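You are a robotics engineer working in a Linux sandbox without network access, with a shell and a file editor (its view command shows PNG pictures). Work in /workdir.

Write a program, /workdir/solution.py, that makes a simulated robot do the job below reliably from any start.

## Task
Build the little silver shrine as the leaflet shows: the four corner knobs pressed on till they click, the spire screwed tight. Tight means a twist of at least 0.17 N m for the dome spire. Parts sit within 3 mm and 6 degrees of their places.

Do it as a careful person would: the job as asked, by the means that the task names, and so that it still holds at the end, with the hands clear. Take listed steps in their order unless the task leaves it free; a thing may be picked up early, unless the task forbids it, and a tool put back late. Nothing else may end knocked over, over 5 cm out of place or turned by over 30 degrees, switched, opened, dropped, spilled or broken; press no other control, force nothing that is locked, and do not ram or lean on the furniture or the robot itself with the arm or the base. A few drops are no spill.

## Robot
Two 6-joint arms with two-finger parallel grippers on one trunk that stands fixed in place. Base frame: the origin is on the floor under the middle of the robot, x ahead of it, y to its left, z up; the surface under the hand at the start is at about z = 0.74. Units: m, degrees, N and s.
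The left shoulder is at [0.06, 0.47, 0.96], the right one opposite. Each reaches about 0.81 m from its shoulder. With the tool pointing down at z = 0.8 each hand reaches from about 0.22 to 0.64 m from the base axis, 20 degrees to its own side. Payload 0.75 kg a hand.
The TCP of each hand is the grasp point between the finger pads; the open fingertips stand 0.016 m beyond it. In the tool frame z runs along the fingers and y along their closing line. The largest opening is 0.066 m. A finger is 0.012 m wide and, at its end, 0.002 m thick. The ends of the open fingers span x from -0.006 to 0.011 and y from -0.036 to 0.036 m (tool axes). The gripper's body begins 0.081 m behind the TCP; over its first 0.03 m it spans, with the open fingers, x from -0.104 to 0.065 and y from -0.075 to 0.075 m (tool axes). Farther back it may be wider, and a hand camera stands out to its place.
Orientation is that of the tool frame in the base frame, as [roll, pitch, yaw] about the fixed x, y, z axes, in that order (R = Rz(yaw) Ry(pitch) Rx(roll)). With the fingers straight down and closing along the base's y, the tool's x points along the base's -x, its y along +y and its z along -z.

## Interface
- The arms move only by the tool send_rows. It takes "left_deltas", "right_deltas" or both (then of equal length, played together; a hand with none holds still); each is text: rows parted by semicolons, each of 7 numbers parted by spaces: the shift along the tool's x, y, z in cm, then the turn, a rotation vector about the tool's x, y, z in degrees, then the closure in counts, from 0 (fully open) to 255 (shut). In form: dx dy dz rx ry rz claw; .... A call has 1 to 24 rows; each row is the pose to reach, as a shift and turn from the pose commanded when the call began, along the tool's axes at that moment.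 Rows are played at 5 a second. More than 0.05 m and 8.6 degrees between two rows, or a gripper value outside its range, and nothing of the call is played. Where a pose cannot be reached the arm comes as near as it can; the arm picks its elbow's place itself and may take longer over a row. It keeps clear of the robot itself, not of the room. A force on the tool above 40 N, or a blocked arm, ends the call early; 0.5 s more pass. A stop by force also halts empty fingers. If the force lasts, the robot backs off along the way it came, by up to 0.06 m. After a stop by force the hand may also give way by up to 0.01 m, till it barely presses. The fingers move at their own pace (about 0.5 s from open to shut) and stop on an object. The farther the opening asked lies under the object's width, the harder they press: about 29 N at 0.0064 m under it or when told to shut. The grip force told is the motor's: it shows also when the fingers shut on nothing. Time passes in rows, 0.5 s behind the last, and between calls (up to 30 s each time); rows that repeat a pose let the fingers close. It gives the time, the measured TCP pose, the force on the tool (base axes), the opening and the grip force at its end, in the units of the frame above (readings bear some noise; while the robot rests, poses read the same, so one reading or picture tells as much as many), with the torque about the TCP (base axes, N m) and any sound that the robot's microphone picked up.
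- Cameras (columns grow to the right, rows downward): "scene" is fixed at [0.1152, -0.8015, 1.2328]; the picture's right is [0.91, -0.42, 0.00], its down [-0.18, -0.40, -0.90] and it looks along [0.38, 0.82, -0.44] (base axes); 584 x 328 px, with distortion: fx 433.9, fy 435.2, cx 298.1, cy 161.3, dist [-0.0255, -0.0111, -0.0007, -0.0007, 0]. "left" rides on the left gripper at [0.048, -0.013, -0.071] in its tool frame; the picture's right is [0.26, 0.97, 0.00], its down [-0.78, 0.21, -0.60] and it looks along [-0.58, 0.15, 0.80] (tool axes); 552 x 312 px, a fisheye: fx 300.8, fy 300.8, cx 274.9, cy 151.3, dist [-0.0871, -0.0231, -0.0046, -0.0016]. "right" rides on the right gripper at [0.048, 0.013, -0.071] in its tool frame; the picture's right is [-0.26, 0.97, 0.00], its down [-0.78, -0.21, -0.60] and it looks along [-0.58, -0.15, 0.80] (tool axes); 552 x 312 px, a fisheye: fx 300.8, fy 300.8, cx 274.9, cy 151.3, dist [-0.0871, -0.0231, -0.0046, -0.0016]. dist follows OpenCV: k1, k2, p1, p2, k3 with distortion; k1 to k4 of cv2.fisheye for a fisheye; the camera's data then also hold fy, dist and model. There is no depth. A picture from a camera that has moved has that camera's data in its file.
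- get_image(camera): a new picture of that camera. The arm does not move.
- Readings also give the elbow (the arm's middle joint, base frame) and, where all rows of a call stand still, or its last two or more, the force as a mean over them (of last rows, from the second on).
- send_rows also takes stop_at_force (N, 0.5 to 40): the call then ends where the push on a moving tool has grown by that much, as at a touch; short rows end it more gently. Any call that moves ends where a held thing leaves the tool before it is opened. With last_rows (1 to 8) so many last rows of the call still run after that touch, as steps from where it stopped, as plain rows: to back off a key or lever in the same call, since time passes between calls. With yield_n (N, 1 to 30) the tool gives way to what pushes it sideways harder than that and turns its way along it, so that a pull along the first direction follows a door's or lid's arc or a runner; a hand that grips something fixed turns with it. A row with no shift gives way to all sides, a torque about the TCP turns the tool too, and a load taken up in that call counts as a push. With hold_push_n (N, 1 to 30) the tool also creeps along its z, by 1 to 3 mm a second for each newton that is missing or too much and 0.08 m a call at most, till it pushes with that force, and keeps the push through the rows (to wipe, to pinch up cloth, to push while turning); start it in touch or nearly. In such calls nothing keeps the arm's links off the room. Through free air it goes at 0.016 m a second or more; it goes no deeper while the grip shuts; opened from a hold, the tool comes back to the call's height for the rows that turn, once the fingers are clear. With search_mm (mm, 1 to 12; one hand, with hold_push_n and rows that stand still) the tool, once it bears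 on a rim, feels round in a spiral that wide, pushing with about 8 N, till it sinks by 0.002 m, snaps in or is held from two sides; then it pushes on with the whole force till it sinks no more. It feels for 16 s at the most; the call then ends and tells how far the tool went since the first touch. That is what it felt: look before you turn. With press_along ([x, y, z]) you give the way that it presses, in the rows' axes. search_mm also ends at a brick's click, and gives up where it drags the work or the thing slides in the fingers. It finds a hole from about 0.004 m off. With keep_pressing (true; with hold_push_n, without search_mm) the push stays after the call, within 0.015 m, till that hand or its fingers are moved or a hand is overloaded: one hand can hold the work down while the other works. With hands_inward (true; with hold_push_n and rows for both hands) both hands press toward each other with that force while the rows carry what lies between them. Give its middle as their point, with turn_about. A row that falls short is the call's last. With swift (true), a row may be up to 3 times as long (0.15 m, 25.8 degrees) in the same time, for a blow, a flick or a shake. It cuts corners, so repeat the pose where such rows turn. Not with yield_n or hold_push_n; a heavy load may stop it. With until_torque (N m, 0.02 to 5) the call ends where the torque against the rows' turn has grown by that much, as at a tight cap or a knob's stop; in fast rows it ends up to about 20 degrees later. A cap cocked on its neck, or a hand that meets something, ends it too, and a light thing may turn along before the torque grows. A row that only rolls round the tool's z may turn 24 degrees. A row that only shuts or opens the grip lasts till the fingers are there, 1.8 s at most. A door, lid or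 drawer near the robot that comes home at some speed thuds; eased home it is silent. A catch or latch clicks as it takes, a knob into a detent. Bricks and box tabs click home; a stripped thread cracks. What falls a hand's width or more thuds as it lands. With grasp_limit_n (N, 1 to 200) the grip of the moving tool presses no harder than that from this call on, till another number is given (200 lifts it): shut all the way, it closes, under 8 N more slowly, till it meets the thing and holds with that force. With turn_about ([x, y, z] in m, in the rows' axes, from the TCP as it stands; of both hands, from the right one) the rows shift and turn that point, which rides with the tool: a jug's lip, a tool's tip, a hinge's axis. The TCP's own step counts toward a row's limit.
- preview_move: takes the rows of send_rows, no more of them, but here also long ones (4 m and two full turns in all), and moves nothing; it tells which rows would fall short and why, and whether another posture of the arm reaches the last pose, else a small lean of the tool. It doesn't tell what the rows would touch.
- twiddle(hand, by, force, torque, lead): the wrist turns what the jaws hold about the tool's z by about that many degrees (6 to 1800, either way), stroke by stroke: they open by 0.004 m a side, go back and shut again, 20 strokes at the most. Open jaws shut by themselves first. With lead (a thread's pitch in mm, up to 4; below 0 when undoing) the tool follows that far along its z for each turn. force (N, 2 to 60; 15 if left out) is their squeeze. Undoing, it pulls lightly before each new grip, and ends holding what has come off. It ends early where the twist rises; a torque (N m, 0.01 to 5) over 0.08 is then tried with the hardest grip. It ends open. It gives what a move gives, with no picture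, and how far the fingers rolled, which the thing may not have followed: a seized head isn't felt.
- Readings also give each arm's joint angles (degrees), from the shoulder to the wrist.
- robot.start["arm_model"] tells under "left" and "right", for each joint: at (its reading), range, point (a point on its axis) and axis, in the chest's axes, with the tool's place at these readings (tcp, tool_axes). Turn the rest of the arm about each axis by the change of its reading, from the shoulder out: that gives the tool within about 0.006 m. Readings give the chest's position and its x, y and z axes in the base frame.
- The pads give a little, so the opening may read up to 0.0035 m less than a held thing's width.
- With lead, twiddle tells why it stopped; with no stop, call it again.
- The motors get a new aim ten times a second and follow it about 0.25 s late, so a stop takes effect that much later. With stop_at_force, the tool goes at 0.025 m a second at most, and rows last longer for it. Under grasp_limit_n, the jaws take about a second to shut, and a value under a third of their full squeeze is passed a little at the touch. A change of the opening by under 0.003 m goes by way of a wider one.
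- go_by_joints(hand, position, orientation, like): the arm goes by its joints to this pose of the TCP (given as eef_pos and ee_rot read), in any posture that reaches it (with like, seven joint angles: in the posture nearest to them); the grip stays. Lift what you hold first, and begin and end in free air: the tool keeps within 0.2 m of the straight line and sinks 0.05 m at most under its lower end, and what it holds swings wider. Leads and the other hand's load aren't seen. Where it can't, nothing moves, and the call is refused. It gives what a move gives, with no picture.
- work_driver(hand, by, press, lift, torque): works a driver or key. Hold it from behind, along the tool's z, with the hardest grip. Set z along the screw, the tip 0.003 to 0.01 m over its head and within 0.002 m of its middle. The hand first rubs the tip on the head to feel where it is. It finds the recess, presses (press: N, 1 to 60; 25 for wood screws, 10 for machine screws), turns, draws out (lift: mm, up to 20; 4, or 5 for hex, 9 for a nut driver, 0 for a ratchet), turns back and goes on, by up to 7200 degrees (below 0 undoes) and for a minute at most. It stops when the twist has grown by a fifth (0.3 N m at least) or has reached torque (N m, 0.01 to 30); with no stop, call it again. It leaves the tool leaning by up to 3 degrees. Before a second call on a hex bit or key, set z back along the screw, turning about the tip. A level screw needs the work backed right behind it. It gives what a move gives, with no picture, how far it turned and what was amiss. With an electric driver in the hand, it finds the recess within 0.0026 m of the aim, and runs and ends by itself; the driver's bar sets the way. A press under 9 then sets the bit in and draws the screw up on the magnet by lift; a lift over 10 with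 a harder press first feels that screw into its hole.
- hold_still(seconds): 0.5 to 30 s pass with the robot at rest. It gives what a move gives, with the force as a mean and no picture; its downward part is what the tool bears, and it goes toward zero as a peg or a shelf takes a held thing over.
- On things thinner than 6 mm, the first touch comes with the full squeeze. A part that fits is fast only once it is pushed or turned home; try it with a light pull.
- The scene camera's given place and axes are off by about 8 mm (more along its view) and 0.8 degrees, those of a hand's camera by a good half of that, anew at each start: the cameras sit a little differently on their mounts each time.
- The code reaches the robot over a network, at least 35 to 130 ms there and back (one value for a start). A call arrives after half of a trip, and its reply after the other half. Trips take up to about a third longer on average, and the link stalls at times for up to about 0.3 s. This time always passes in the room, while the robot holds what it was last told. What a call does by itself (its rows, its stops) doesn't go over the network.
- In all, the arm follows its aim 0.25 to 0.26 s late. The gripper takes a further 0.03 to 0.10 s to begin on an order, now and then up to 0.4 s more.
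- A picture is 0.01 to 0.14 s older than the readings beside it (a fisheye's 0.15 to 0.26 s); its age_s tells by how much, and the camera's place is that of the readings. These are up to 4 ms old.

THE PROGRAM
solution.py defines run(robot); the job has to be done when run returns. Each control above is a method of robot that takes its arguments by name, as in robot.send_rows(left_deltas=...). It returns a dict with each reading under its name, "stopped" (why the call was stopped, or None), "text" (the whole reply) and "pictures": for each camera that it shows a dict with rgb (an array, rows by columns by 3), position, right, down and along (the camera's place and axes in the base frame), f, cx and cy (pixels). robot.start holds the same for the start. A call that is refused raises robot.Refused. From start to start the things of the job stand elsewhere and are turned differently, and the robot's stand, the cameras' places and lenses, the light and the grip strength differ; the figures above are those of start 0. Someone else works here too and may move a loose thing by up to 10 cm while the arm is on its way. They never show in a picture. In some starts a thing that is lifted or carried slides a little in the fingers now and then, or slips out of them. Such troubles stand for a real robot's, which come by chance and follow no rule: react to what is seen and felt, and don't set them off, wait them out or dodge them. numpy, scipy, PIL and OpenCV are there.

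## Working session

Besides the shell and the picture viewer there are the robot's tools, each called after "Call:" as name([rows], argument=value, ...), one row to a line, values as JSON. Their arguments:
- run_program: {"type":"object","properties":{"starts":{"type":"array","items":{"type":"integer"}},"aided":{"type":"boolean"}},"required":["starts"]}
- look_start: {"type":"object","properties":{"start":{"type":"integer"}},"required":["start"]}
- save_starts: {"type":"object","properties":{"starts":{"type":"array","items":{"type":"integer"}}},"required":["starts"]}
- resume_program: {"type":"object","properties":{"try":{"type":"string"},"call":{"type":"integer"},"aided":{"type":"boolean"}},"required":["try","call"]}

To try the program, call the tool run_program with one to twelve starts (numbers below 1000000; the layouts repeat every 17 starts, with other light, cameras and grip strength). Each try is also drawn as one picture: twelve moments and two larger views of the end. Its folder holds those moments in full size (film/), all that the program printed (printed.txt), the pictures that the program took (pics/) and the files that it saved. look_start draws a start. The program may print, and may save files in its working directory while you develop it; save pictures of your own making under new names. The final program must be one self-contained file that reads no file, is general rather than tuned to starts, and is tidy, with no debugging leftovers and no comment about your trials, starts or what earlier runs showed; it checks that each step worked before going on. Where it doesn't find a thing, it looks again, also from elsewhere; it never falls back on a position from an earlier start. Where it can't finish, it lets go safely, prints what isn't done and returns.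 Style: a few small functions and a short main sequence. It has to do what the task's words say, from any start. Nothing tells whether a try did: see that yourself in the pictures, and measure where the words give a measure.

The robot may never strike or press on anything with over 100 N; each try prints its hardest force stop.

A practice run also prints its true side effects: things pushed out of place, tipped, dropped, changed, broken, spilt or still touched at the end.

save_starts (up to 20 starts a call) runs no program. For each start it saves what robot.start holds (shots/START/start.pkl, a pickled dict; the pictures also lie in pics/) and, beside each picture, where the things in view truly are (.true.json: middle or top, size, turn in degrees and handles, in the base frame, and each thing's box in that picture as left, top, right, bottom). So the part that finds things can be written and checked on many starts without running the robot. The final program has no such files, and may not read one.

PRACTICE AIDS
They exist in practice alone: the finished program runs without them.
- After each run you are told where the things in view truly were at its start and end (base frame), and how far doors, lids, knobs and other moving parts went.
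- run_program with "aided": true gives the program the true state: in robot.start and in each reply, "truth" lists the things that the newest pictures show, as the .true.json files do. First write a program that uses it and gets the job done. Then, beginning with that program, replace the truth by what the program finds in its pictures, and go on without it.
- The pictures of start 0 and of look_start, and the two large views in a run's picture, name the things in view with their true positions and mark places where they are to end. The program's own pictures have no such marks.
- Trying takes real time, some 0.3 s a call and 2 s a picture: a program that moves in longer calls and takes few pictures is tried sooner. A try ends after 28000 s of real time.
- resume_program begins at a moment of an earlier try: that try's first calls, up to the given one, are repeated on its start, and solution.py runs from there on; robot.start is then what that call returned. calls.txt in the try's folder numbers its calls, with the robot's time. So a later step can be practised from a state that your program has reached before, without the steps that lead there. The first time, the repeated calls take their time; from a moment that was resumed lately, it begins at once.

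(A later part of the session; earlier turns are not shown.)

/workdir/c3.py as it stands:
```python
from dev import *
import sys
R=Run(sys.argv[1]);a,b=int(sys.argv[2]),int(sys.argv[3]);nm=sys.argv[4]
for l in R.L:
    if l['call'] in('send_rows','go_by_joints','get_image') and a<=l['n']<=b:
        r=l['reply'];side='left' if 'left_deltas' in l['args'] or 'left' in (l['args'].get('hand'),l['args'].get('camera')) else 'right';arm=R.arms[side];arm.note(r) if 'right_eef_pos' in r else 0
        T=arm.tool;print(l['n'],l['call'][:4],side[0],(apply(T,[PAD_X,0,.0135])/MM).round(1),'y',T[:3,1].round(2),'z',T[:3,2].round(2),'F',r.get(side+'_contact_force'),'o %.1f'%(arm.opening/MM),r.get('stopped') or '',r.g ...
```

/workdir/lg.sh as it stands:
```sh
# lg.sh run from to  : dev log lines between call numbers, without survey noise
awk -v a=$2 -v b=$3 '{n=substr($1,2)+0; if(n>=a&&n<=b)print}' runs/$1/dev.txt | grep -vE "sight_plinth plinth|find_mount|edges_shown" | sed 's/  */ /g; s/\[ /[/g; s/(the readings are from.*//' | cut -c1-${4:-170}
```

Call:
run_program(starts=[50,36,46,41,39,48,55,52,30,40], aided=true)

```text
start 50: the program ran to its end; ended at 1351 s after 898 calls; force stops 0; side effects: none; picture: runs/021_start50/film.png
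truly, at the start (base frame, m): shrine plinth middle [0.407, -0.162, 0.771], turned 136.0 degrees; lotus seat middle [0.298, -0.344, 0.759], turned 2.0 degrees; arched panel middle [0.565, -0.34, 0.796], turned -90.0 degrees; side railing middle [0.58, -0.435, 0.775], turned -90.0 degrees; side railing middle [0.59, -0.085, 0.775], turned -90.0 degrees; shrine pillar middle [0.375, -0.34, 0.81], turned -90.0 degrees; shrine pillar middle [0.375, -0.4, 0.81], turned -90.0 degrees; shrine pillar middle [0.445, -0.34, 0.81], turned -90.0 degrees; shrine pillar middle [0.445, -0.4, 0.81], turned -90.0 degrees; shrine roof middle [0.541, 0.027, 0.787], turned 15.0 degrees; fluted dome middle [0.411, -0.005, 0.771], turned -177.0 degrees; corner knob middle [0.295, -0.401, 0.753], turned 180.0 degrees; corner knob middle [0.521, -0.35, 0.765], turned -109.0 degrees; corner knob middle [0.528, -0.316, 0.765], turned -100.0 degrees; corner knob middle [0.535, -0.24, 0.765], turned -88.0 degrees; dome spire middle [0.291, 0.111, 0.765], turned -178.0 degrees
truly, at the end (base frame, m): shrine plinth middle [0.407, -0.161, 0.771], turned 136.0 degrees; lotus seat middle [0.403, -0.165, 0.786], turned -43.0 degrees; arched panel middle [0.372, -0.196, 0.82], turned 135.0 degrees; side railing middle [0.437, -0.203, 0.799], turned -134.0 degrees; side railing middle [0.365, -0.133, 0.799], turned 45.0 degrees; shrine pillar middle [0.341, -0.161, 0.834], turned -136.0 degrees; shrine pillar middle [0.46, -0.175, 0.834], turned 59.0 degrees; shrine pillar middle [0.408, -0.227, 0.834], turned 0.0 degrees; shrine roof middle [0.401, -0.168, 0.911], turned -46.0 degrees; fluted dome middle [0.4, -0.168, 0.915], turned 137.0 degrees; corner knob middle [0.341, -0.161, 0.895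], turned 179.0 degrees; corner knob middle [0.394, -0.108, 0.895], turned 130.0 degrees; corner knob middle [0.408, -0.227, 0.895], turned -25.0 degrees; corner knob middle [0.46, -0.175, 0.895], turned 61.0 degrees; dome spire middle [0.401, -0.168, 0.959], turned 178.0 degrees; green work board middle [0.465, -0.2, 0.753], turned -90.0 degrees
The shrine is built.
cpu 149 calls 898 t 1351.2

start 36: the program ran to its end; ended at 1502 s after 957 calls; force stops 0; side effects: none; picture: runs/021_start36/film.png
truly, at the start (base frame, m): shrine plinth middle [0.436, -0.15, 0.771], turned -90.0 degrees; lotus seat middle [0.318, -0.263, 0.762], turned 103.0 degrees; arched panel middle [0.565, -0.29, 0.796], turned -90.0 degrees; side railing middle [0.58, -0.385, 0.775], turned -90.0 degrees; side railing middle [0.59, -0.035, 0.775], turned -90.0 degrees; shrine pillar middle [0.375, -0.29, 0.81], turned -90.0 degrees; shrine pillar middle [0.375, -0.35, 0.81], turned -90.0 degrees; shrine pillar middle [0.445, -0.29, 0.81], turned -90.0 degrees; shrine pillar middle [0.445, -0.35, 0.81], turned -90.0 degrees; shrine roof middle [0.487, 0.021, 0.787], turned -31.0 degrees; fluted dome middle [0.328, 0.182, 0.767], turned 1.0 degrees; corner knob middle [0.334, -0.199, 0.765], turned -122.0 degrees; corner knob middle [0.496, -0.271, 0.765], turned -27.0 degrees; corner knob middle [0.638, -0.304, 0.753], turned 18.0 degrees; corner knob middle [0.375, -0.251, 0.765], turned 16.0 degrees; dome spire middle [0.438, 0.221, 0.75], turned 144.0 degrees
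truly, at the end (base frame, m): shrine plinth middle [0.436, -0.15, 0.771], turned -90.0 degrees; lotus seat middle [0.441, -0.15, 0.786], turned -2.0 degrees; arched panel middle [0.485, -0.15, 0.82], turned -90.0 degrees; side railing middle [0.445, -0.2, 0.799], turned -180.0 degrees; side railing middle [0.445, -0.1, 0.799], turned -180.0 degrees; shrine pillar middle [0.408, -0.103, 0.834], turned -164.0 degrees; shrine pillar middle [0.482, -0.197, 0.834], turned 0.0 degrees; shrine pillar middle [0.408, -0.197, 0.834], turned -74.0 degrees; shrine pillar middle [0.482, -0.103, 0.834], turned 150.0 degrees; shrine roof middle [0.444, -0.151, 0.911], turned -90.0 degrees; fluted dome middle [0.443, -0.151, 0.915], turned -41.0 degrees; corner knob middle [0.408, -0.103, 0.895], turned 29.0 degrees; corner knob middle [0.482, -0.103, 0.895], turned -132.0 degrees; corner knob middle [0.482, -0.197, 0.895], turned 137.0 degrees; corner knob middle [0.408, -0.197, 0.895], turned 0.0 degrees; dome spire middle [0.427, 0.021, 0.762], turned 5.0 degrees
Trouble: the right arm was stopped: stopped in row 8 (right hand): the held thing left the tool; the commanded pose is now the measured one
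Trouble: the spire slipped out
Trouble: the right arm was stopped: stopped in row 8 (right hand): the held thing left the tool; the commanded pose is now the measured one
dev stop
cpu 210 calls 957 t 1501.7

start 46: the program ran to its end; ended at 1442 s after 946 calls; force stops 0; side effects: none; picture: runs/021_start46/film.png
truly, at the start (base frame, m): shrine plinth middle [0.442, -0.147, 0.771], turned -13.0 degrees; lotus seat middle [0.412, -0.022, 0.762], turned -7.0 degrees; arched panel middle [0.565, -0.29, 0.796], turned -90.0 degrees; side railing middle [0.58, -0.385, 0.775], turned -90.0 degrees; side railing middle [0.59, -0.035, 0.775], turned -90.0 degrees; shrine pillar middle [0.375, -0.29, 0.81], turned -90.0 degrees; shrine pillar middle [0.375, -0.35, 0.81], turned -90.0 degrees; shrine pillar middle [0.445, -0.29, 0.81], turned -90.0 degrees; shrine pillar middle [0.445, -0.35, 0.81], turned -90.0 degrees; shrine roof middle [0.449, 0.082, 0.787], turned 4.0 degrees; fluted dome middle [0.439, 0.208, 0.759], turned 62.0 degrees; corner knob middle [0.296, -0.238, 0.753], turned -47.0 degrees; corner knob middle [0.351, -0.255, 0.765], turned -119.0 degrees; corner knob middle [0.359, -0.516, 0.753], turned 164.0 degrees; dome spire middle [0.332, 0.123, 0.777], turned 159.0 degrees; green work board middle [0.465, -0.15, 0.753], turned -90.0 degrees
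truly, at the end (base frame, m): shrine plinth middle [0.442, -0.147, 0.771], turned -13.0 degrees; lotus seat middle [0.443, -0.143, 0.786], turned 10.0 degrees; arched panel middle [0.453, -0.099, 0.82], turned 167.0 degrees; side railing middle [0.492, -0.149, 0.799], turned -103.0 degrees; side railing middle [0.396, -0.127, 0.799], turned -103.0 degrees; shrine pillar middle [0.498, -0.113, 0.834], turned 63.0 degrees; shrine pillar middle [0.39, -0.164, 0.834], turned -73.0 degrees; shrine pillar middle [0.481, -0.185, 0.834], turned 2.0 degrees; shrine pillar middle [0.406, -0.092, 0.834], turned -132.0 degrees; shrine roof middle [0.445, -0.139, 0.911], turned -13.0 degrees; fluted dome middle [0.445, -0.139, 0.915], turned 34.0 degrees; corner knob middle [0.481, -0.185, 0.895], turned -150.0 degrees; corner knob middle [0.39, -0.164, 0.895], turned -29.0 degrees; corner knob middle [0.406, -0.092, 0.895], turned -101.0 degrees; corner knob middle [0.498, -0.113, 0.895], turned 16.0 degrees; dome spire middle [0.258, 0.134, 0.75], turned 176.0 degrees
Trouble: the right arm was stopped: stopped in row 12 (right hand): the held thing left the tool; the commanded pose is now the measured one
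Trouble: the right arm was stopped: stopped in row 9 (right hand): the held thing left the tool; the commanded pose is now the measured one
Trouble: the right arm was stopped: stopped in row 15 (right hand): the held thing left the tool; the commanded pose is now the measured one
dev stop
cpu 188 calls 946 t 1441.5

start 41: the program ran to its end; ended at 1304 s after 864 calls; force stops 0; side effects: none; picture: runs/021_start41/film.png
truly, at the start (base frame, m): shrine plinth middle [0.371, -0.235, 0.771], turned 12.0 degrees; lotus seat middle [0.336, -0.055, 0.762], turned -70.0 degrees; arched panel middle [0.565, -0.34, 0.796], turned -90.0 degrees; side railing middle [0.58, -0.435, 0.775], turned -90.0 degrees; side railing middle [0.59, -0.085, 0.775], turned -90.0 degrees; shrine pillar middle [0.375, -0.34, 0.81], turned -90.0 degrees; shrine pillar middle [0.375, -0.4, 0.81], turned -90.0 degrees; shrine pillar middle [0.445, -0.34, 0.81], turned -90.0 degrees; shrine pillar middle [0.445, -0.4, 0.81], turned -90.0 degrees; shrine roof middle [0.395, 0.147, 0.784], turned -41.0 degrees; fluted dome middle [0.569, -0.231, 0.771], turned 67.0 degrees; corner knob middle [0.47, -0.535, 0.753], turned -59.0 degrees; corner knob middle [0.285, -0.411, 0.748], turned -93.0 degrees; corner knob middle [0.502, -0.37, 0.765], turned -61.0 degrees; corner knob middle [0.509, -0.439, 0.765], turned -97.0 degrees; dome spire middle [0.336, 0.025, 0.777], turned -18.0 degrees
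truly, at the end (base frame, m): shrine plinth middle [0.371, -0.235, 0.771], turned 12.0 degrees; lotus seat middle [0.37, -0.23, 0.786], turned 17.0 degrees; arched panel middle [0.361, -0.187, 0.82], turned -168.0 degrees; side railing middle [0.418, -0.216, 0.799], turned -78.0 degrees; side railing middle [0.32, -0.235, 0.799], turned -78.0 degrees; shrine pillar middle [0.33, -0.271, 0.834], turned -79.0 degrees; shrine pillar middle [0.408, -0.18, 0.834], turned 86.0 degrees; shrine pillar middle [0.316, -0.199, 0.834], turned -124.0 degrees; shrine pillar middle [0.422, -0.253, 0.834], turned 42.0 degrees; shrine roof middle [0.368, -0.226, 0.911], turned -170.0 degrees; fluted dome middle [0.368, -0.226, 0.915], turned 93.0 degrees; corner knob middle [0.316, -0.199, 0.895], turned 17.0 degrees; corner knob middle [0.33, -0.271, 0.895], turned 176.0 degrees; dome spire middle [0.368, -0.226, 0.959], turned 7.0 degrees; green work board middle [0.465, -0.2, 0.753], turned -90.0 degrees
The shrine is built.
cpu 166 calls 864 t 1304.5

start 39: the program ran to its end; ended at 1500 s after 965 calls; force stops 0; side effects: none; picture: runs/021_start39/film.png
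truly, at the start (base frame, m): shrine plinth middle [0.391, -0.183, 0.771], turned 2.0 degrees; lotus seat middle [0.582, -0.179, 0.759], turned 178.0 degrees; arched panel middle [0.515, -0.29, 0.796], turned -90.0 degrees; side railing middle [0.53, -0.385, 0.775], turned -90.0 degrees; side railing middle [0.54, -0.035, 0.775], turned -90.0 degrees; shrine pillar middle [0.325, -0.29, 0.81], turned -90.0 degrees; shrine pillar middle [0.325, -0.35, 0.81], turned -90.0 degrees; shrine pillar middle [0.395, -0.29, 0.81], turned -90.0 degrees; shrine pillar middle [0.395, -0.35, 0.81], turned -90.0 degrees; shrine roof middle [0.344, 0.192, 0.784], turned -52.0 degrees; fluted dome middle [0.316, 0.034, 0.771], turned 170.0 degrees; corner knob middle [0.265, -0.318, 0.765], turned -105.0 degrees; corner knob middle [0.592, -0.349, 0.748], turned 110.0 degrees; corner knob middle [0.263, -0.235, 0.765], turned 2.0 degrees; corner knob middle [0.325, -0.483, 0.753], turned 19.0 degrees; dome spire middle [0.278, -0.083, 0.777], turned 40.0 degrees
truly, at the end (base frame, m): shrine plinth middle [0.391, -0.183, 0.771], turned 2.0 degrees; lotus seat middle [0.391, -0.178, 0.786], turned -61.0 degrees; arched panel middle [0.39, -0.134, 0.82], turned -178.0 degrees; side railing middle [0.341, -0.175, 0.799], turned -88.0 degrees; side railing middle [0.441, -0.172, 0.799], turned -89.0 degrees; shrine pillar middle [0.343, -0.139, 0.834], turned -151.0 degrees; shrine pillar middle [0.439, -0.21, 0.834], turned 16.0 degrees; shrine pillar middle [0.437, -0.136, 0.834], turned 75.0 degrees; shrine pillar middle [0.345, -0.212, 0.834], turned -59.0 degrees; shrine roof middle [0.391, -0.174, 0.911], turned -179.0 degrees; fluted dome middle [0.391, -0.174, 0.915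], turned 156.0 degrees; corner knob middle [0.437, -0.136, 0.895], turned -25.0 degrees; corner knob middle [0.345, -0.212, 0.895], turned 97.0 degrees; corner knob middle [0.343, -0.139, 0.895], turned 77.0 degrees; corner knob middle [0.439, -0.21, 0.895], turned -121.0 degrees; dome spire middle [0.391, -0.174, 0.959], turned 37.0 degrees
The shrine is built.
cpu 177 calls 965 t 1499.8

start 48: the program ran to its end; ended at 1896 s after 1173 calls; force stops 0; side effects: none; picture: runs/021_start48/film.png
truly, at the start (base frame, m): shrine plinth middle [0.48, -0.18, 0.771], turned -78.0 degrees; lotus seat middle [0.352, -0.253, 0.762], turned -54.0 degrees; arched panel middle [0.565, -0.34, 0.796], turned -90.0 degrees; side railing middle [0.58, -0.435, 0.775], turned -90.0 degrees; side railing middle [0.59, -0.085, 0.775], turned -90.0 degrees; shrine pillar middle [0.375, -0.34, 0.81], turned -90.0 degrees; shrine pillar middle [0.375, -0.4, 0.81], turned -90.0 degrees; shrine pillar middle [0.445, -0.34, 0.81], turned -90.0 degrees; shrine pillar middle [0.445, -0.4, 0.81], turned -90.0 degrees; shrine roof middle [0.525, 0.035, 0.787], turned -90.0 degrees; fluted dome middle [0.354, 0.155, 0.759], turned -136.0 degrees; corner knob middle [0.476, -0.358, 0.765], turned 79.0 degrees; corner knob middle [0.324, -0.403, 0.765], turned -18.0 degrees; corner knob middle [0.652, -0.344, 0.747], turned -4.0 degrees; corner knob middle [0.288, -0.43, 0.753], turned 131.0 degrees; dome spire middle [0.452, 0.191, 0.75], turned 33.0 degrees
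truly, at the end (base frame, m): shrine plinth middle [0.48, -0.18, 0.771], turned -79.0 degrees; lotus seat middle [0.485, -0.179, 0.786], turned -93.0 degrees; arched panel middle [0.528, -0.171, 0.82], turned -79.0 degrees; side railing middle [0.479, -0.129, 0.799], turned -169.0 degrees; side railing middle [0.499, -0.228, 0.799], turned -168.0 degrees; shrine pillar middle [0.461, -0.232, 0.834], turned -49.0 degrees; shrine pillar middle [0.516, -0.125, 0.834], turned 145.0 degrees; shrine pillar middle [0.534, -0.217, 0.834], turned 12.0 degrees; shrine pillar middle [0.443, -0.139, 0.834], turned -140.0 degrees; shrine roof middle [0.488, -0.179, 0.911], turned -80.0 degrees; fluted dome middle [0.488, -0.18, 0.915], turned -95.0 degrees; corner knob middle [0.516, -0.125, 0.895], turned -46.0 degrees; corner knob middle [0.534, -0.217, 0.895], turned 118.0 degrees; corner knob middle [0.461, -0.232, 0.895], turned 154.0 degrees; corner knob middle [0.443, -0.139, 0.895], turned 99.0 degrees; dome spire middle [0.488, -0.179, 0.959], turned 152.0 degrees
Trouble: the roof is not where it was
Trouble: the right arm was stopped: stopped in row 9 (right hand): the held thing left the tool; the commanded pose is now the measured one
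The shrine is built.
cpu 287 calls 1173 t 1896.1

start 55: the program ran to its end; ended at 1337 s after 886 calls; force stops 0; side effects: none; picture: runs/021_start55/film.png
truly, at the start (base frame, m): shrine plinth middle [0.452, -0.143, 0.771], turned -90.0 degrees; lotus seat middle [0.275, -0.176, 0.762], turned -151.0 degrees; arched panel middle [0.515, -0.34, 0.796], turned -90.0 degrees; side railing middle [0.53, -0.435, 0.775], turned -90.0 degrees; side railing middle [0.54, -0.085, 0.775], turned -90.0 degrees; shrine pillar middle [0.325, -0.34, 0.81], turned -90.0 degrees; shrine pillar middle [0.325, -0.4, 0.81], turned -90.0 degrees; shrine pillar middle [0.395, -0.34, 0.81], turned -90.0 degrees; shrine pillar middle [0.395, -0.4, 0.81], turned -90.0 degrees; shrine roof middle [0.475, 0.035, 0.787], turned -90.0 degrees; fluted dome middle [0.347, 0.072, 0.771], turned 117.0 degrees; corner knob middle [0.585, -0.42, 0.753], turned 41.0 degrees; corner knob middle [0.499, -0.27, 0.765], turned -44.0 degrees; corner knob middle [0.364, -0.539, 0.748], turned -180.0 degrees; corner knob middle [0.354, -0.201, 0.765], turned -71.0 degrees; dome spire middle [0.313, 0.14, 0.765], turned 103.0 degrees
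truly, at the end (base frame, m): shrine plinth middle [0.452, -0.143, 0.771], turned -90.0 degrees; side railing middle [0.461, -0.093, 0.799], turned 179.0 degrees; shrine pillar middle [0.498, -0.096, 0.834], turned 136.0 degrees; shrine pillar middle [0.424, -0.19, 0.834], turned -60.0 degrees; shrine pillar middle [0.425, -0.096, 0.834], turned -149.0 degrees; shrine roof middle [0.462, -0.142, 0.911], turned -89.0 degrees; fluted dome middle [0.462, -0.143, 0.915], turned 103.0 degrees; corner knob middle [0.425, -0.096, 0.895], turned 14.0 degrees; corner knob middle [0.498, -0.096, 0.895], turned -130.0 degrees; corner knob middle [0.424, -0.19, 0.895], turned -60.0 degrees; corner knob middle [0.498, -0.19, 0.895], turned -108.0 degrees; dome spire middle [0.462, -0.142, 0.963], turned 62.0 degrees; green work board middle [0.415, -0.2, 0.753], turned -90.0 degrees; shrine leaflet middle [0.749, -0.246, 0.873], turned -92.0 degrees
Trouble: the spire is not on its stud
Trouble: the spire is not on its stud
Trouble: the spire is not on its stud
dev stop
cpu 146 calls 886 t 1336.9

start 52: the program ran to its end; ended at 1412 s after 908 calls; force stops 0; side effects: none; picture: runs/021_start52/film.png
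truly, at the start (base frame, m): shrine plinth middle [0.398, -0.226, 0.771], turned 165.0 degrees; lotus seat middle [0.316, 0.069, 0.762], turned 178.0 degrees; arched panel middle [0.515, -0.34, 0.796], turned -90.0 degrees; side railing middle [0.53, -0.435, 0.775], turned -90.0 degrees; side railing middle [0.54, -0.085, 0.775], turned -90.0 degrees; shrine pillar middle [0.325, -0.34, 0.81], turned -90.0 degrees; shrine pillar middle [0.325, -0.4, 0.81], turned -90.0 degrees; shrine pillar middle [0.395, -0.34, 0.81], turned -90.0 degrees; shrine pillar middle [0.395, -0.4, 0.81], turned -90.0 degrees; shrine roof middle [0.521, 0.039, 0.787], turned 4.0 degrees; fluted dome middle [0.394, -0.023, 0.771], turned -32.0 degrees; corner knob middle [0.27, -0.171, 0.765], turned 171.0 degrees; corner knob middle [0.541, -0.304, 0.765], turned -85.0 degrees; corner knob middle [0.435, -0.428, 0.765], turned 27.0 degrees; corner knob middle [0.59, -0.16, 0.753], turned 54.0 degrees; dome spire middle [0.328, 0.165, 0.75], turned -167.0 degrees
truly, at the end (base frame, m): shrine plinth middle [0.398, -0.226, 0.771], turned 165.0 degrees; lotus seat middle [0.397, -0.231, 0.786], turned -168.0 degrees; arched panel middle [0.386, -0.274, 0.82], turned 165.0 degrees; side railing middle [0.348, -0.222, 0.799], turned 75.0 degrees; shrine pillar middle [0.36, -0.187, 0.834], turned -164.0 degrees; shrine pillar middle [0.451, -0.212, 0.834], turned 74.0 degrees; shrine pillar middle [0.341, -0.258, 0.834], turned -91.0 degrees; shrine roof middle [0.395, -0.236, 0.911], turned -16.0 degrees; fluted dome middle [0.396, -0.235, 0.915], turned -61.0 degrees; corner knob middle [0.36, -0.187, 0.895], turned 3.0 degrees; corner knob middle [0.451, -0.212, 0.895], turned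 -154.0 degrees; corner knob middle [0.341, -0.258, 0.895], turned 83.0 degrees; dome spire middle [0.395, -0.236, 0.959], turned -61.0 degrees; green work board middle [0.415, -0.2, 0.753], turned -90.0 degrees
The shrine is built.
cpu 132 calls 908 t 1412.2

start 30: the program ran to its end; ended at 1336 s after 850 calls; force stops 0; side effects: none; picture: runs/021_start30/film.png
truly, at the start (base frame, m): shrine plinth middle [0.421, -0.166, 0.771], turned 86.0 degrees; lotus seat middle [0.434, -0.02, 0.762], turned 162.0 degrees; arched panel middle [0.515, -0.29, 0.796], turned -90.0 degrees; side railing middle [0.53, -0.385, 0.775], turned -90.0 degrees; side railing middle [0.54, -0.035, 0.775], turned -90.0 degrees; shrine pillar middle [0.325, -0.29, 0.81], turned -90.0 degrees; shrine pillar middle [0.325, -0.35, 0.81], turned -90.0 degrees; shrine pillar middle [0.395, -0.29, 0.81], turned -90.0 degrees; shrine pillar middle [0.395, -0.35, 0.81], turned -90.0 degrees; shrine roof middle [0.475, 0.085, 0.787], turned -90.0 degrees; fluted dome middle [0.347, 0.195, 0.765], turned 174.0 degrees; corner knob middle [0.236, -0.442, 0.753], turned 114.0 degrees; corner knob middle [0.545, -0.211, 0.765], turned -84.0 degrees; corner knob middle [0.543, -0.262, 0.765], turned -162.0 degrees; corner knob middle [0.297, -0.387, 0.765], turned 38.0 degrees; dome spire middle [0.369, 0.097, 0.777], turned 25.0 degrees
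truly, at the end (base frame, m): shrine plinth middle [0.421, -0.166, 0.771], turned 86.0 degrees; lotus seat middle [0.416, -0.165, 0.786], turned 97.0 degrees; arched panel middle [0.372, -0.162, 0.82], turned -94.0 degrees; side railing middle [0.415, -0.115, 0.799], turned 176.0 degrees; side railing middle [0.408, -0.215, 0.799], turned -4.0 degrees; shrine pillar middle [0.378, -0.116, 0.834], turned 176.0 degrees; shrine pillar middle [0.371, -0.209, 0.834], turned -64.0 degrees; shrine pillar middle [0.453, -0.121, 0.834], turned 131.0 degrees; shrine pillar middle [0.446, -0.215, 0.834], turned 11.0 degrees; shrine roof middle [0.412, -0.166, 0.911], turned -95.0 degrees; fluted dome middle [0.412, -0.166, 0.915], turned 141.0 degrees; corner knob middle [0.372, -0.209, 0.895], turned 155.0 degrees; corner knob middle [0.378, -0.116, 0.895], turned 149.0 degrees; corner knob middle [0.453, -0.121, 0.895], turned -86.0 degrees; dome spire middle [0.412, -0.166, 0.959], turned -10.0 degrees; blue work t-shirt middle [0.599, 0.29, 0.79]
The shrine is built.
cpu 139 calls 850 t 1335.9

start 40: the program ran to its end; ended at 1709 s after 1106 calls; force stops 0; side effects: none; picture: runs/021_start40/film.png
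truly, at the start (base frame, m): shrine plinth middle [0.538, -0.12, 0.771], turned -173.0 degrees; lotus seat middle [0.545, -0.337, 0.762], turned -175.0 degrees; arched panel middle [0.615, -0.29, 0.796], turned -90.0 degrees; side railing middle [0.63, -0.385, 0.775], turned -90.0 degrees; side railing middle [0.64, -0.035, 0.775], turned -90.0 degrees; shrine pillar middle [0.425, -0.29, 0.81], turned -90.0 degrees; shrine pillar middle [0.425, -0.35, 0.81], turned -90.0 degrees; shrine pillar middle [0.495, -0.29, 0.81], turned -90.0 degrees; shrine pillar middle [0.495, -0.35, 0.81], turned -90.0 degrees; shrine roof middle [0.575, 0.085, 0.787], turned -90.0 degrees; fluted dome middle [0.378, 0.065, 0.771], turned 0.0 degrees; corner knob middle [0.336, -0.276, 0.753], turned -101.0 degrees; corner knob middle [0.343, -0.23, 0.753], turned 53.0 degrees; corner knob middle [0.39, -0.38, 0.765], turned 4.0 degrees; corner knob middle [0.653, -0.29, 0.765], turned -117.0 degrees; dome spire middle [0.44, 0.045, 0.777], turned 32.0 degrees
truly, at the end (base frame, m): shrine plinth middle [0.462, -0.173, 0.771], turned -172.0 degrees; lotus seat middle [0.463, -0.178, 0.786], turned 118.0 degrees; arched panel middle [0.469, -0.221, 0.82], turned 8.0 degrees; side railing middle [0.513, -0.175, 0.799], turned 98.0 degrees; side railing middle [0.414, -0.188, 0.799], turned 97.0 degrees; shrine pillar middle [0.515, -0.213, 0.834], turned 37.0 degrees; shrine pillar middle [0.412, -0.152, 0.834], turned -129.0 degrees; shrine pillar middle [0.421, -0.225, 0.834], turned -83.0 degrees; shrine pillar middle [0.505, -0.139, 0.834], turned 143.0 degrees; shrine roof middle [0.463, -0.183, 0.911], turned -173.0 degrees; fluted dome middle [0.463, -0.183, 0.915],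 turned 129.0 degrees; corner knob middle [0.515, -0.213, 0.895], turned 42.0 degrees; corner knob middle [0.412, -0.152, 0.895], turned -152.0 degrees; corner knob middle [0.422, -0.225, 0.895], turned -80.0 degrees; dome spire middle [0.463, -0.183, 0.959], turned -33.0 degrees
Trouble: no corner knob was found within reach
Trouble: no corner knob was found within reach
The shrine is built.
cpu 254 calls 1106 t 1709.4
```

```bash
cd /workdir && export OMP_NUM_THREADS=1; grep -hE "tighten|pop|crack" runs/021_*/dev.txt | cut -c1-230; for s in 36 46 48 40 55; do echo "-- $s"; grep -E "==|!!|STOCK" runs/021_start$s/dev.txt | sed 's/  */ /g; s/\[ /[/g' | tail -n 16 | cut -c1-140; done
```

```text
[845]   tighten True -70.3 [ 418.33 -162.48  958.12] 7 13 12 14 13 13 14 18 18 20 18 24 25 23 30 25
[868]       # send_rows None ['heard: pop']
[869]       # send_rows None ['heard: pop']
[872]       # send_rows None ['heard: pop']
[874]       # send_rows None ['heard: pop']
[889]   tighten True -30.2 [ 392.53 -176.79  953.84] 13 14 10 10 13 17 16 12 10 5 3 -4 3 10 18 12 18 20 19 21 19 22 21 21 19 26 30 22 22 21 22 21 16 16 15 18 14 15 16 20 23 23 24 31 28
[1101]   tighten True -55.9 [ 467.59 -187.02  956.2 ] 22 19 24 15 21 20 19 20 21 19 20 17 17 11 11 14 -1 10 19 21 20 22 25 29 25 28
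[859]   tighten True -55.1 [ 371.01 -229.59  954.84] 10 9 6 8 12 11 14 19 17 14 19 16 20 15 19 21 14 13 25 23 21 24 26 24 30
[1168]   tighten True -25.3 [ 489.41 -180.38  950.02] 14 12 18 12 14 16 14 13 15 17 15 16 11 18 14 15 12 10 9 9 8 3 -6 6 11 17 17 17 17 17 17 20 17 18 21 22 22 20 23 23 27 22 18 23 21 22 26 23 22
[893]   tighten True -42.9 [ 398.61 -171.41  951.3 ] 17 13 18 15 13 21 23 15 17 21 21 18 20 19 17 16 18 15 13 12 13 19 8 11 9 3 1 9 19 20 21 23 22 26 28 32
[903]   tighten True -62.6 [ 401.57 -233.21  956.11] -1 8 10 10 17 14 17 20 23 20 18 24 18 26 23 24 24 27 28
-- 36
[478] == corner knob right onto roof from [334. -201. 752.] to [409. -105. 880.] cost 7.8 skew 0 lean 16/16 t=689 cpu 2
[514] == corner knob right onto roof from [638. -306. 740.] to [482. -199. 881.] cost 9.2 skew 0 lean 8/8 t=748 cpu 1
[549] == corner knob right onto roof from [374. -252. 752.] to [407. -198. 879.] cost 8.6 skew 0 lean 16/16 t=800 cpu 1
[586] == dome left down from [326. 169. 754.] to [349. -6. 752.] cost 6.4 skew 0 lean 8/28 t=847 cpu 10
[590] == dome left down from [329. 176. 752.] to [349. -6. 752.] cost 5.7 skew 0 lean 0/25 t=866 cpu 11
[619] == dome right onto roof from [347. -4. 752.] to [446. -150. 896.] cost 4.3 skew 0 lean 0/0 t=920 cpu 2
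[663] == spire left down from [441. 198. 754.] to [373. -12. 766.] cost 1124.7 skew 0 lean 90/17 t=981 cpu 12
[695] == spire right down from [372. -11. 766.] to [333. 8. 752.] cost 20.1 skew 0 lean 43/55 t=1042 cpu 11
[729] !! in carry_out Trouble('the right arm was stopped: stopped in row 8 (right hand): the held thing left the tool; the commanded pose is
[793] STOCK t=1200 cpu 7 16 board [307. -468. 622. 166.5] easel [-0.04 674. ] [-369.5 66.5]
[793] == spire left down from [412. -9. 766.] to [375. -10. 766.] cost 1119.9 skew 0 lean 76/27 t=1200 cpu 9
[823] == spire right down from [375. -9. 766.] to [335. 10. 752.] cost 20.1 skew 0 lean 43/55 t=1260 cpu 10
[853] !! in lift Trouble('the spire slipped out')
[918] STOCK t=1416 cpu 9 16 board [305.5 -469.5 622. 166.5] easel [-0.01 679.26] [-374. 68.]
[918] == spire right down from [376. -9. 766.] to [333. 8. 752.] cost 20.1 skew 0 lean 43/55 t=1416 cpu 18
[954] !! in carry_out Trouble('the right arm was stopped: stopped in row 8 (right hand): the held thing left the tool; the commanded pose is
-- 46
[426] == roof left down from [445. 84. 752.] to [349. 19. 752.] cost 0.6 skew 0 lean 0/0 t=617 cpu 7
[457] == roof right onto plinth from [348. 19. 752.] to [440. -135. 875.] cost 0.5 skew 0 lean 8/8 t=669 cpu 1
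[478] !! in set_in Trouble('the right arm was stopped: stopped in row 12 (right hand): the held thing left the tool; the commanded pose is n
[543] STOCK t=800 cpu 44 16 board [304. -466.5 619. 169.5] easel [0.15 713.59] [-344. 90.5]
[543] == roof right onto plinth from [348. 17. 752.] to [441. -137. 876.] cost 0.5 skew 0 lean 8/8 t=800 cpu 0
[585] == corner knob right onto roof from [356. -518. 740.] to [496. -111. 882.] cost 6.6 skew 0 lean 8/8 t=889 cpu 2
[627] == corner knob right onto roof from [349. -254. 752.] to [403. -90. 881.] cost 6.3 skew 0 lean 8/8 t=949 cpu 2
[664] == corner knob right onto roof from [602. -240. 752.] to [479. -183. 882.] cost 7.1 skew 0 lean 8/8 t=1004 cpu 2
[705] == corner knob right onto roof from [294. -237. 740.] to [387. -162. 881.] cost 9.8 skew 0 lean 0/0 t=1062 cpu 1
[742] == dome left down from [435. 212. 740.] to [348. 7. 752.] cost 5.5 skew 0 lean 8/8 t=1111 cpu 11
[772] == dome right onto roof from [348. 9. 752.] to [442. -137. 896.] cost 4.5 skew 0 lean 0/0 t=1170 cpu 2
[832] == spire right onto roof from [328. 126. 752.] to [443. -136. 938.] cost 10.9 skew 0 lean 24/24 t=1253 cpu 1
[853] !! in set_in Trouble('the right arm was stopped: stopped in row 9 (right hand): the held thing left the tool; the commanded pose is no
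[919] STOCK t=1389 cpu 9 16 board [304. -465. 619. 171.] easel [0.17 718.41] [-345.5 87.5]
[919] == spire right onto roof from [328. 126. 752.] to [443. -136. 938.] cost 11.0 skew 0 lean 24/24 t=1389 cpu 1
[943] !! in set_in Trouble('the right arm was stopped: stopped in row 15 (right hand): the held thing left the tool; the commanded pose is n
-- 48
[578] == corner knob right onto roof from [289. -432. 740.] to [444. -140. 881.] cost 5.9 skew 0 lean 8/8 t=900 cpu 1
[616] == corner knob right down from [656. -344. 748.] to [372. -16. 752.] cost 31.4 skew 0 lean 54/32 t=953 cpu 9
[620] == corner knob right down from [641. -336. 749.] to [372. -16. 760.] cost 1107.9 skew 0 lean 76/18 t=973 cpu 14
[651] == corner knob right down from [370. -17. 760.] to [372. -16. 752.] cost 19.5 skew 0 lean 37/49 t=1048 cpu 13
[679] == corner knob right onto roof from [372. -16. 752.] to [464. -233. 882.] cost 5.5 skew 0 lean 0/0 t=1110 cpu 1
[682] == corner knob right onto roof from [371. -16. 752.] to [464. -233. 882.] cost 5.5 skew 0 lean 0/0 t=1117 cpu 1
[716] == dome left down from [354. 155. 740.] to [352. -25. 752.] cost 4.7 skew 0 lean 8/8 t=1164 cpu 11
[743] == dome right onto roof from [351. -23. 752.] to [491. -179. 897.] cost 4.3 skew 0 lean 0/0 t=1215 cpu 3
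[748] == dome right onto roof from [353. -22. 751.] to [491. -179. 897.] cost 4.3 skew 0 lean 0/0 t=1231 cpu 3
[801] == spire left down from [471. 174. 754.] to [336. 19. 766.] cost 1148.7 skew 0 lean 90/17 t=1300 cpu 13
[830] == spire right down from [336. 19. 766.] to [336. -21. 752.] cost 25.2 skew 0 lean 48/50 t=1358 cpu 15
[834] == spire right down from [336. 21. 765.] to [336. -491. 766.] cost 1117.3 skew 0 lean 54/45 t=1385 cpu 13
[852] !! in carry_out Trouble('the right arm was stopped: stopped in row 9 (right hand): the held thing left the tool; the commanded pose is
[916] STOCK t=1516 cpu 9 16 board [307. -520.5 623.5 117. ] easel [-0.14 663.23] [-374. 62.]
[916] == spire right onto roof from [291. -6. 740.] to [491. -179. 940.] cost 3.3 skew 0 lean 8/8 t=1516 cpu 1
[951] == screw t=1573
-- 40
[360] == pillar right onto plinth from [429. -293. 752.] to [517. -215. 777.] cost 0.6 skew 0 lean 0/0 t=597 cpu 1
[398] == pillar right onto plinth from [429. -352. 752.] to [416. -154. 777.] cost 0.2 skew 0 lean 0/0 t=648 cpu 0
[439] == pillar right onto plinth from [499. -294. 752.] to [425. -228. 776.] cost 0.0 skew 0 lean 0/0 t=702 cpu 0
[476] == roof left down from [578. 84. 752.] to [404. -34. 752.] cost 8.3 skew 0 lean 31/31 t=748 cpu 8
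[506] == roof right onto plinth from [404. -33. 752.] to [466. -184. 875.] cost 0.5 skew 0 lean 8/8 t=811 cpu 1
[552] == corner knob right onto roof from [392. -382. 752.] to [509. -143. 882.] cost 6.6 skew 0 lean 8/8 t=873 cpu 2
[586] == corner knob right onto roof from [338. -278. 740.] to [518. -217. 881.] cost 6.5 skew 0 lean 0/0 t=922 cpu 2
[624] == corner knob right onto roof from [346. -231. 740.] to [415. -155. 882.] cost 9.8 skew 0 lean 8/8 t=977 cpu 1
[663] !! in next_move Trouble('no corner knob was found within reach')
[726] STOCK t=1120 cpu 11 16 board [359.5 -283.5 674.5 169.5] easel [0.06 728.45] [-396.5 41. ]
[726] !! in next_move Trouble('no corner knob was found within reach')
[791] STOCK t=1241 cpu 10 16 board [361. -468. 673. 169.5] easel [0.04 720.82] [-393.5 41. ]
[791] == corner knob right onto roof from [657. -293. 752.] to [425. -229. 882.] cost 8.6 skew 0 lean 16/16 t=1241 cpu 0
[826] == dome right onto roof from [384. 69. 752.] to [469. -186. 898.] cost 10.2 skew 0 lean 24/24 t=1301 cpu 1
[877] == spire right onto roof from [442. 45. 752.] to [468. -187. 938.] cost 7.9 skew 0 lean 24/24 t=1375 cpu 1
[918] == screw t=1433
-- 55
[468] == corner knob right onto roof from [595. -417. 740.] to [430. -93. 880.] cost 7.9 skew 0 lean 8/8 t=692 cpu 2
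[503] == corner knob right onto roof from [360. -200. 752.] to [506. -185. 880.] cost 7.9 skew 0 lean 16/16 t=744 cpu 1
[542] == corner knob right down from [371. -525. 748.] to [304. 7. 760.] cost 1098.0 skew 0 lean 76/10 t=800 cpu 11
[573] == corner knob right down from [303. 3. 760.] to [304. 7. 752.] cost 19.6 skew 0 lean 37/49 t=858 cpu 12
[606] == corner knob right onto roof from [302. 4. 752.] to [431. -187. 880.] cost 5.5 skew 0 lean 0/0 t=922 cpu 1
[609] == corner knob right onto roof from [303. 4. 751.] to [431. -187. 880.] cost 5.5 skew 0 lean 0/0 t=928 cpu 1
[643] == dome right onto roof from [349. 74. 752.] to [468. -139. 896.] cost 6.2 skew 0 lean 16/16 t=972 cpu 1
[698] == spire right onto roof from [314. 142. 740.] to [468. -139. 938.] cost 13.1 skew 0 lean 31/31 t=1047 cpu 1
[736] == screw t=1104
[741] !! in centre_on_spire Trouble('the spire is not on its stud')
[804] STOCK t=1204 cpu 7 16 board [262. -516. 580. 117.] easel [0.03 660.97] [-456.5 -17.5]
[804] == screw t=1204
[811] !! in centre_on_spire Trouble('the spire is not on its stud')
[874] STOCK t=1314 cpu 6 16 board [262. -516. 580. 120.] easel [0.02 658.56] [-459.5 -19. ]
[874] == screw t=1314
[884] !! in centre_on_spire Trouble('the spire is not on its stud')
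```

```bash
cd /workdir && export OMP_NUM_THREADS=1; bash lg.sh 021_start46 832 853 150 | grep -v fit_from; python3 c3.py 021_start46 847 854 spire;  bash lg.sh 021_start46 919 943 150| grep -v fit_from; python3 c3.py 021_start46 937 944 spire; python3 c3.py 021_start46 474 479 roof
```

```text
[832] see_base roof 0.73 0.47 [1.85 1.39 -1.23 -0.32 -0.45 0.48]
[832] see_base roof 0.74 0.48 [0.99 0.23 -0.85 -0.07 -0.38 0.53]
[832] see_built dome 0.53 0.94 [-0.24 0.3 0.19 -0.27 0.29 -0.04]
[832] seated [0.443, -0.136, 0.915] TRUE [0.445, -0.139, 0.915] y34.0 t0 TRUE [0.442, -0.147, 0.771] y-13.0 t0
[832] == spire right onto roof from [328. 126. 752.] to [443. -136. 938.] cost 10.9 skew 0 lean 24/24 t=1253 cpu 1
[836] loose [0.328, 0.125, 0.776] TRUE [0.332, 0.123, 0.777] y159.0 t0
[848] straddled [0.09 -1.08 -1.81]
[849] shut 23.8 [0.07 -0.73 -1.36 -0.18 -0.74 -0. ] [0.2 0.2 -0.1]
[851] heave [1.05 0.61 20.06 -1.22 0.29 -0.42] [2.9 8.3 -0.7] open 23.8
[851] lifted [1.65 0.2 20.37 -1.4 -0.44 -0.41]
[852] held at [3.28 -0.24 12.85] open 23.8
[853] # send_rows stopped in row 9 (right hand): the held thing left the tool; the commanded pose is now the measured one []
[853] !! in set_in Trouble('the right arm was stopped: stopped in row 9 (right hand): the held thing left the tool; the commanded pose is now the meas
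[853] LET GO
847 send r [328.1 124.  758. ] y [ 0.71 -0.71  0.01] z [ 0.3   0.29 -0.91] F [-0.4, -2.0, 2.6] o 40.8   [([0.332, 0.123, 0.777], 0)]
848 send r [328.4 123.9 758.4] y [ 0.71 -0.71  0.01] z [ 0.3   0.29 -0.91] F [1.5, 5.3, -0.6] o 40.8   [([0.332, 0.123, 0.777], 0)]
849 send r [328.5 124.2 758.9] y [ 0.71 -0.71  0.01] z [ 0.3   0.29 -0.91] F [0.2, 0.2, -0.1] o 23.8   [([0.332, 0.123, 0.777], 0)]
850 send r [328.5 124.3 759.2] y [ 0.71 -0.71  0.01] z [ 0.3   0.29 -0.91] F [1.1, -0.1, 0.3] o 23.8   [([0.332, 0.123, 0.778], 0)]
851 send r [329.6 125.1 779.3] y [ 0.7  -0.71  0.02] z [ 0.3   0.27 -0.92] F [2.9, 8.3, -0.7] o 23.8   [([0.334, 0.124, 0.798], 1)]
852 get_ r [329.6 125.1 779.3] y [ 0.7  -0.71  0.02] z [ 0.3   0.27 -0.92] F None o 23.8   [([0.334, 0.124, 0.798], 1)]
853 send r [329.8 127.1 876.8] y [ 0.71 -0.71  0.01] z [ 0.3   0.28 -0.91] F [0.9, 3.3, 3.6] o 0.1 stopped in row 9 (right hand): the held thing left the tool; the commanded pose is now the measured one  [([0.333, 0.122, 0.777], 0)]
854 go_b r [329.8 127.1 873.6] y [ 0.71 -0.71  0.01] z [ 0.3   0.28 -0.91] F [1.8, 2.7, -1.3] o 0.1   [([0.333, 0.122, 0.777], 0)]
[919] STOCK t=1389 cpu 9 16 board [304. -465. 619. 171.] easel [0.17 718.41] [-345.5 87.5]
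[919] right [-1.24 0.09 -0.09 3.98 1.28 -0.73] [0.07 -0.97 3.04] [-0.15 2.35 7.08 -0.28 0.28 -0.14]
[919] left [0.63 0.16 -0.01 -1.9 1.34 2.1 ] [-0.06 0.95 4.71] [0.96 2.19 1.01 -0.36 -0.12 -0.17]
[919] plinth [0.442, -0.145, 0.771] tilt 0 yaw -12 built
[919] pillar [0.497, -0.11, 0.834] tilt 0 yaw 153 built
[919] pillar [0.39, -0.162, 0.834] tilt 0 yaw 18 built
[919] pillar [0.481, -0.182, 0.834] tilt 0 yaw 93 built
[919] pillar [0.405, -0.09, 0.834] tilt 0 yaw -42 built
[919] arched panel [0.452, -0.097, 0.82] tilt 0 yaw -12 built
[919] lotus seat [0.443, -0.14, 0.786] tilt 0 yaw 18 built
[919] side railing [0.493, -0.147, 0.8] tilt 0 yaw 78 built
[919] side railing [0.395, -0.126, 0.799] tilt 0 yaw 78 built
[919] roof [0.443, -0.136, 0.91] tilt 0 yaw -12 built
[919] dome [0.443, -0.136, 0.915] tilt 0 yaw -27 built
[919] corner knob [0.497, -0.11, 0.895] tilt 0 yaw -147 built
[919] corner knob [0.405, -0.09, 0.894] tilt 0 yaw 18 built
[919] corner knob [0.389, -0.162, 0.894] tilt 0 yaw 18 built
[919] corner knob [0.481, -0.182, 0.895] tilt 0 yaw 108 built
[919] spire [0.328, 0.126, 0.777] tilt 0 yaw 0 
[919] == spire right onto roof from [328. 126. 752.] to [443. -136. 938.] cost 11.0 skew 0 lean 24/24 t=1389 cpu 1
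[925] loose [0.329, 0.125, 0.776] TRUE [0.333, 0.122, 0.777] y159.0 t0
[938] straddled [1.54 -0.34 0.51]
[939] shut 23.9 [1.59 0.19 0.9 -0.46 -0.48 -0.4 ] [-1.1 0.4 0.7]
[941] heave [0.9 1.42 20.8 -1.21 0.31 -0.29] [-0.9 -5. 0.1] open 23.9
[941] lifted [1.67 0.65 21.12 -1.6 -0.11 -0.64]
[942] held at [1.14 -0.2 13.85] open 23.9
[943] # send_rows stopped in row 15 (right hand): the held thing left the tool; the commanded pose is now the measured one ['heard: thud']
[943] !! in set_in Trouble('the right arm was stopped: stopped in row 15 (right hand): the held thing left the tool; the commanded pose is now the mea
[943] LET GO
937 send r [329.8 123.8 758.7] y [ 0.7  -0.71  0.  ] z [ 0.29  0.28 -0.91] F [-0.1, -0.3, 2.9] o 40.7   [([0.333, 0.122, 0.777], 0)]
938 send r [330.6 124.6 760.3] y [ 0.7  -0.71  0.01] z [ 0.3   0.28 -0.91] F [-0.2, 1.0, -0.7] o 40.7   [([0.333, 0.122, 0.777], 0)]
939 send r [330.8 125.  760.7] y [ 0.7  -0.71  0.01] z [ 0.3   0.28 -0.91] F [-1.1, 0.4, 0.7] o 23.9   [([0.334, 0.122, 0.777], 0)]
940 send r [330.7 125.2 761.1] y [ 0.7  -0.71  0.01] z [ 0.3   0.29 -0.91] F [1.9, 3.7, -1.5] o 23.9   [([0.334, 0.123, 0.778], 0)]
941 send r [331.6 126.8 781.8] y [ 0.7  -0.71  0.02] z [ 0.29  0.26 -0.92] F [-0.9, -5.0, 0.1] o 23.9   [([0.335, 0.124, 0.799], 1)]
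942 get_ r [331.6 126.8 781.8] y [ 0.7  -0.71  0.02] z [ 0.29  0.26 -0.92] F None o 23.9   [([0.335, 0.124, 0.799], 1)]
943 send r [325.3 112.3 950.3] y [ 0.7  -0.72  0.02] z [ 0.3   0.26 -0.92] F [-3.2, -11.0, -1.3] o 0.0 stopped in row 15 (right hand): the held thing left the tool; the commanded pose is now the measured one thud [([0.258, 0.134, 0.75], 99)]
944 go_b r [325.3 112.4 950.5] y [ 0.7  -0.72  0.02] z [ 0.3   0.26 -0.92] F [-3.0, -9.4, -3.9] o 0.0   [([0.258, 0.134, 0.75], 98)]
474 send r [349.4  21.3 762.2] y [-0.7   0.71 -0.01] z [ 0.1   0.09 -0.99] F [2.7, 7.9, 1.0] o 49.8   [([0.352, 0.018, 0.787], 0)]
475 send r [349.4  21.4 762.3] y [-0.7   0.71 -0.01] z [ 0.1   0.09 -0.99] F [0.0, -0.3, 0.5] o 49.8   [([0.352, 0.019, 0.787], 0)]
476 send r [348.4  20.  781.2] y [-0.7   0.71 -0.01] z [ 0.1   0.08 -0.99] F [5.1, 9.0, -3.9] o 49.8   [([0.351, 0.017, 0.805], 0)]
477 get_ r [348.4  20.  781.2] y [-0.7   0.71 -0.01] z [ 0.1   0.08 -0.99] F None o 49.8   [([0.351, 0.017, 0.805], 0)]
478 send r [352.7  13.6 926.2] y [-0.7   0.72 -0.  ] z [ 0.11  0.1  -0.99] F [-6.7, -12.1, -2.3] o 0.0 stopped in row 12 (right hand): the held thing left the tool; the commanded pose is now the measured one  [([0.351, 0.015, 0.787], 0)]
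479 go_b r [352.5  13.8 927. ] y [-0.7   0.72 -0.  ] z [ 0.11  0.1  -0.99] F [0.7, 1.7, 0.7] o 0.0   [([0.351, 0.015, 0.787], 0)]
```

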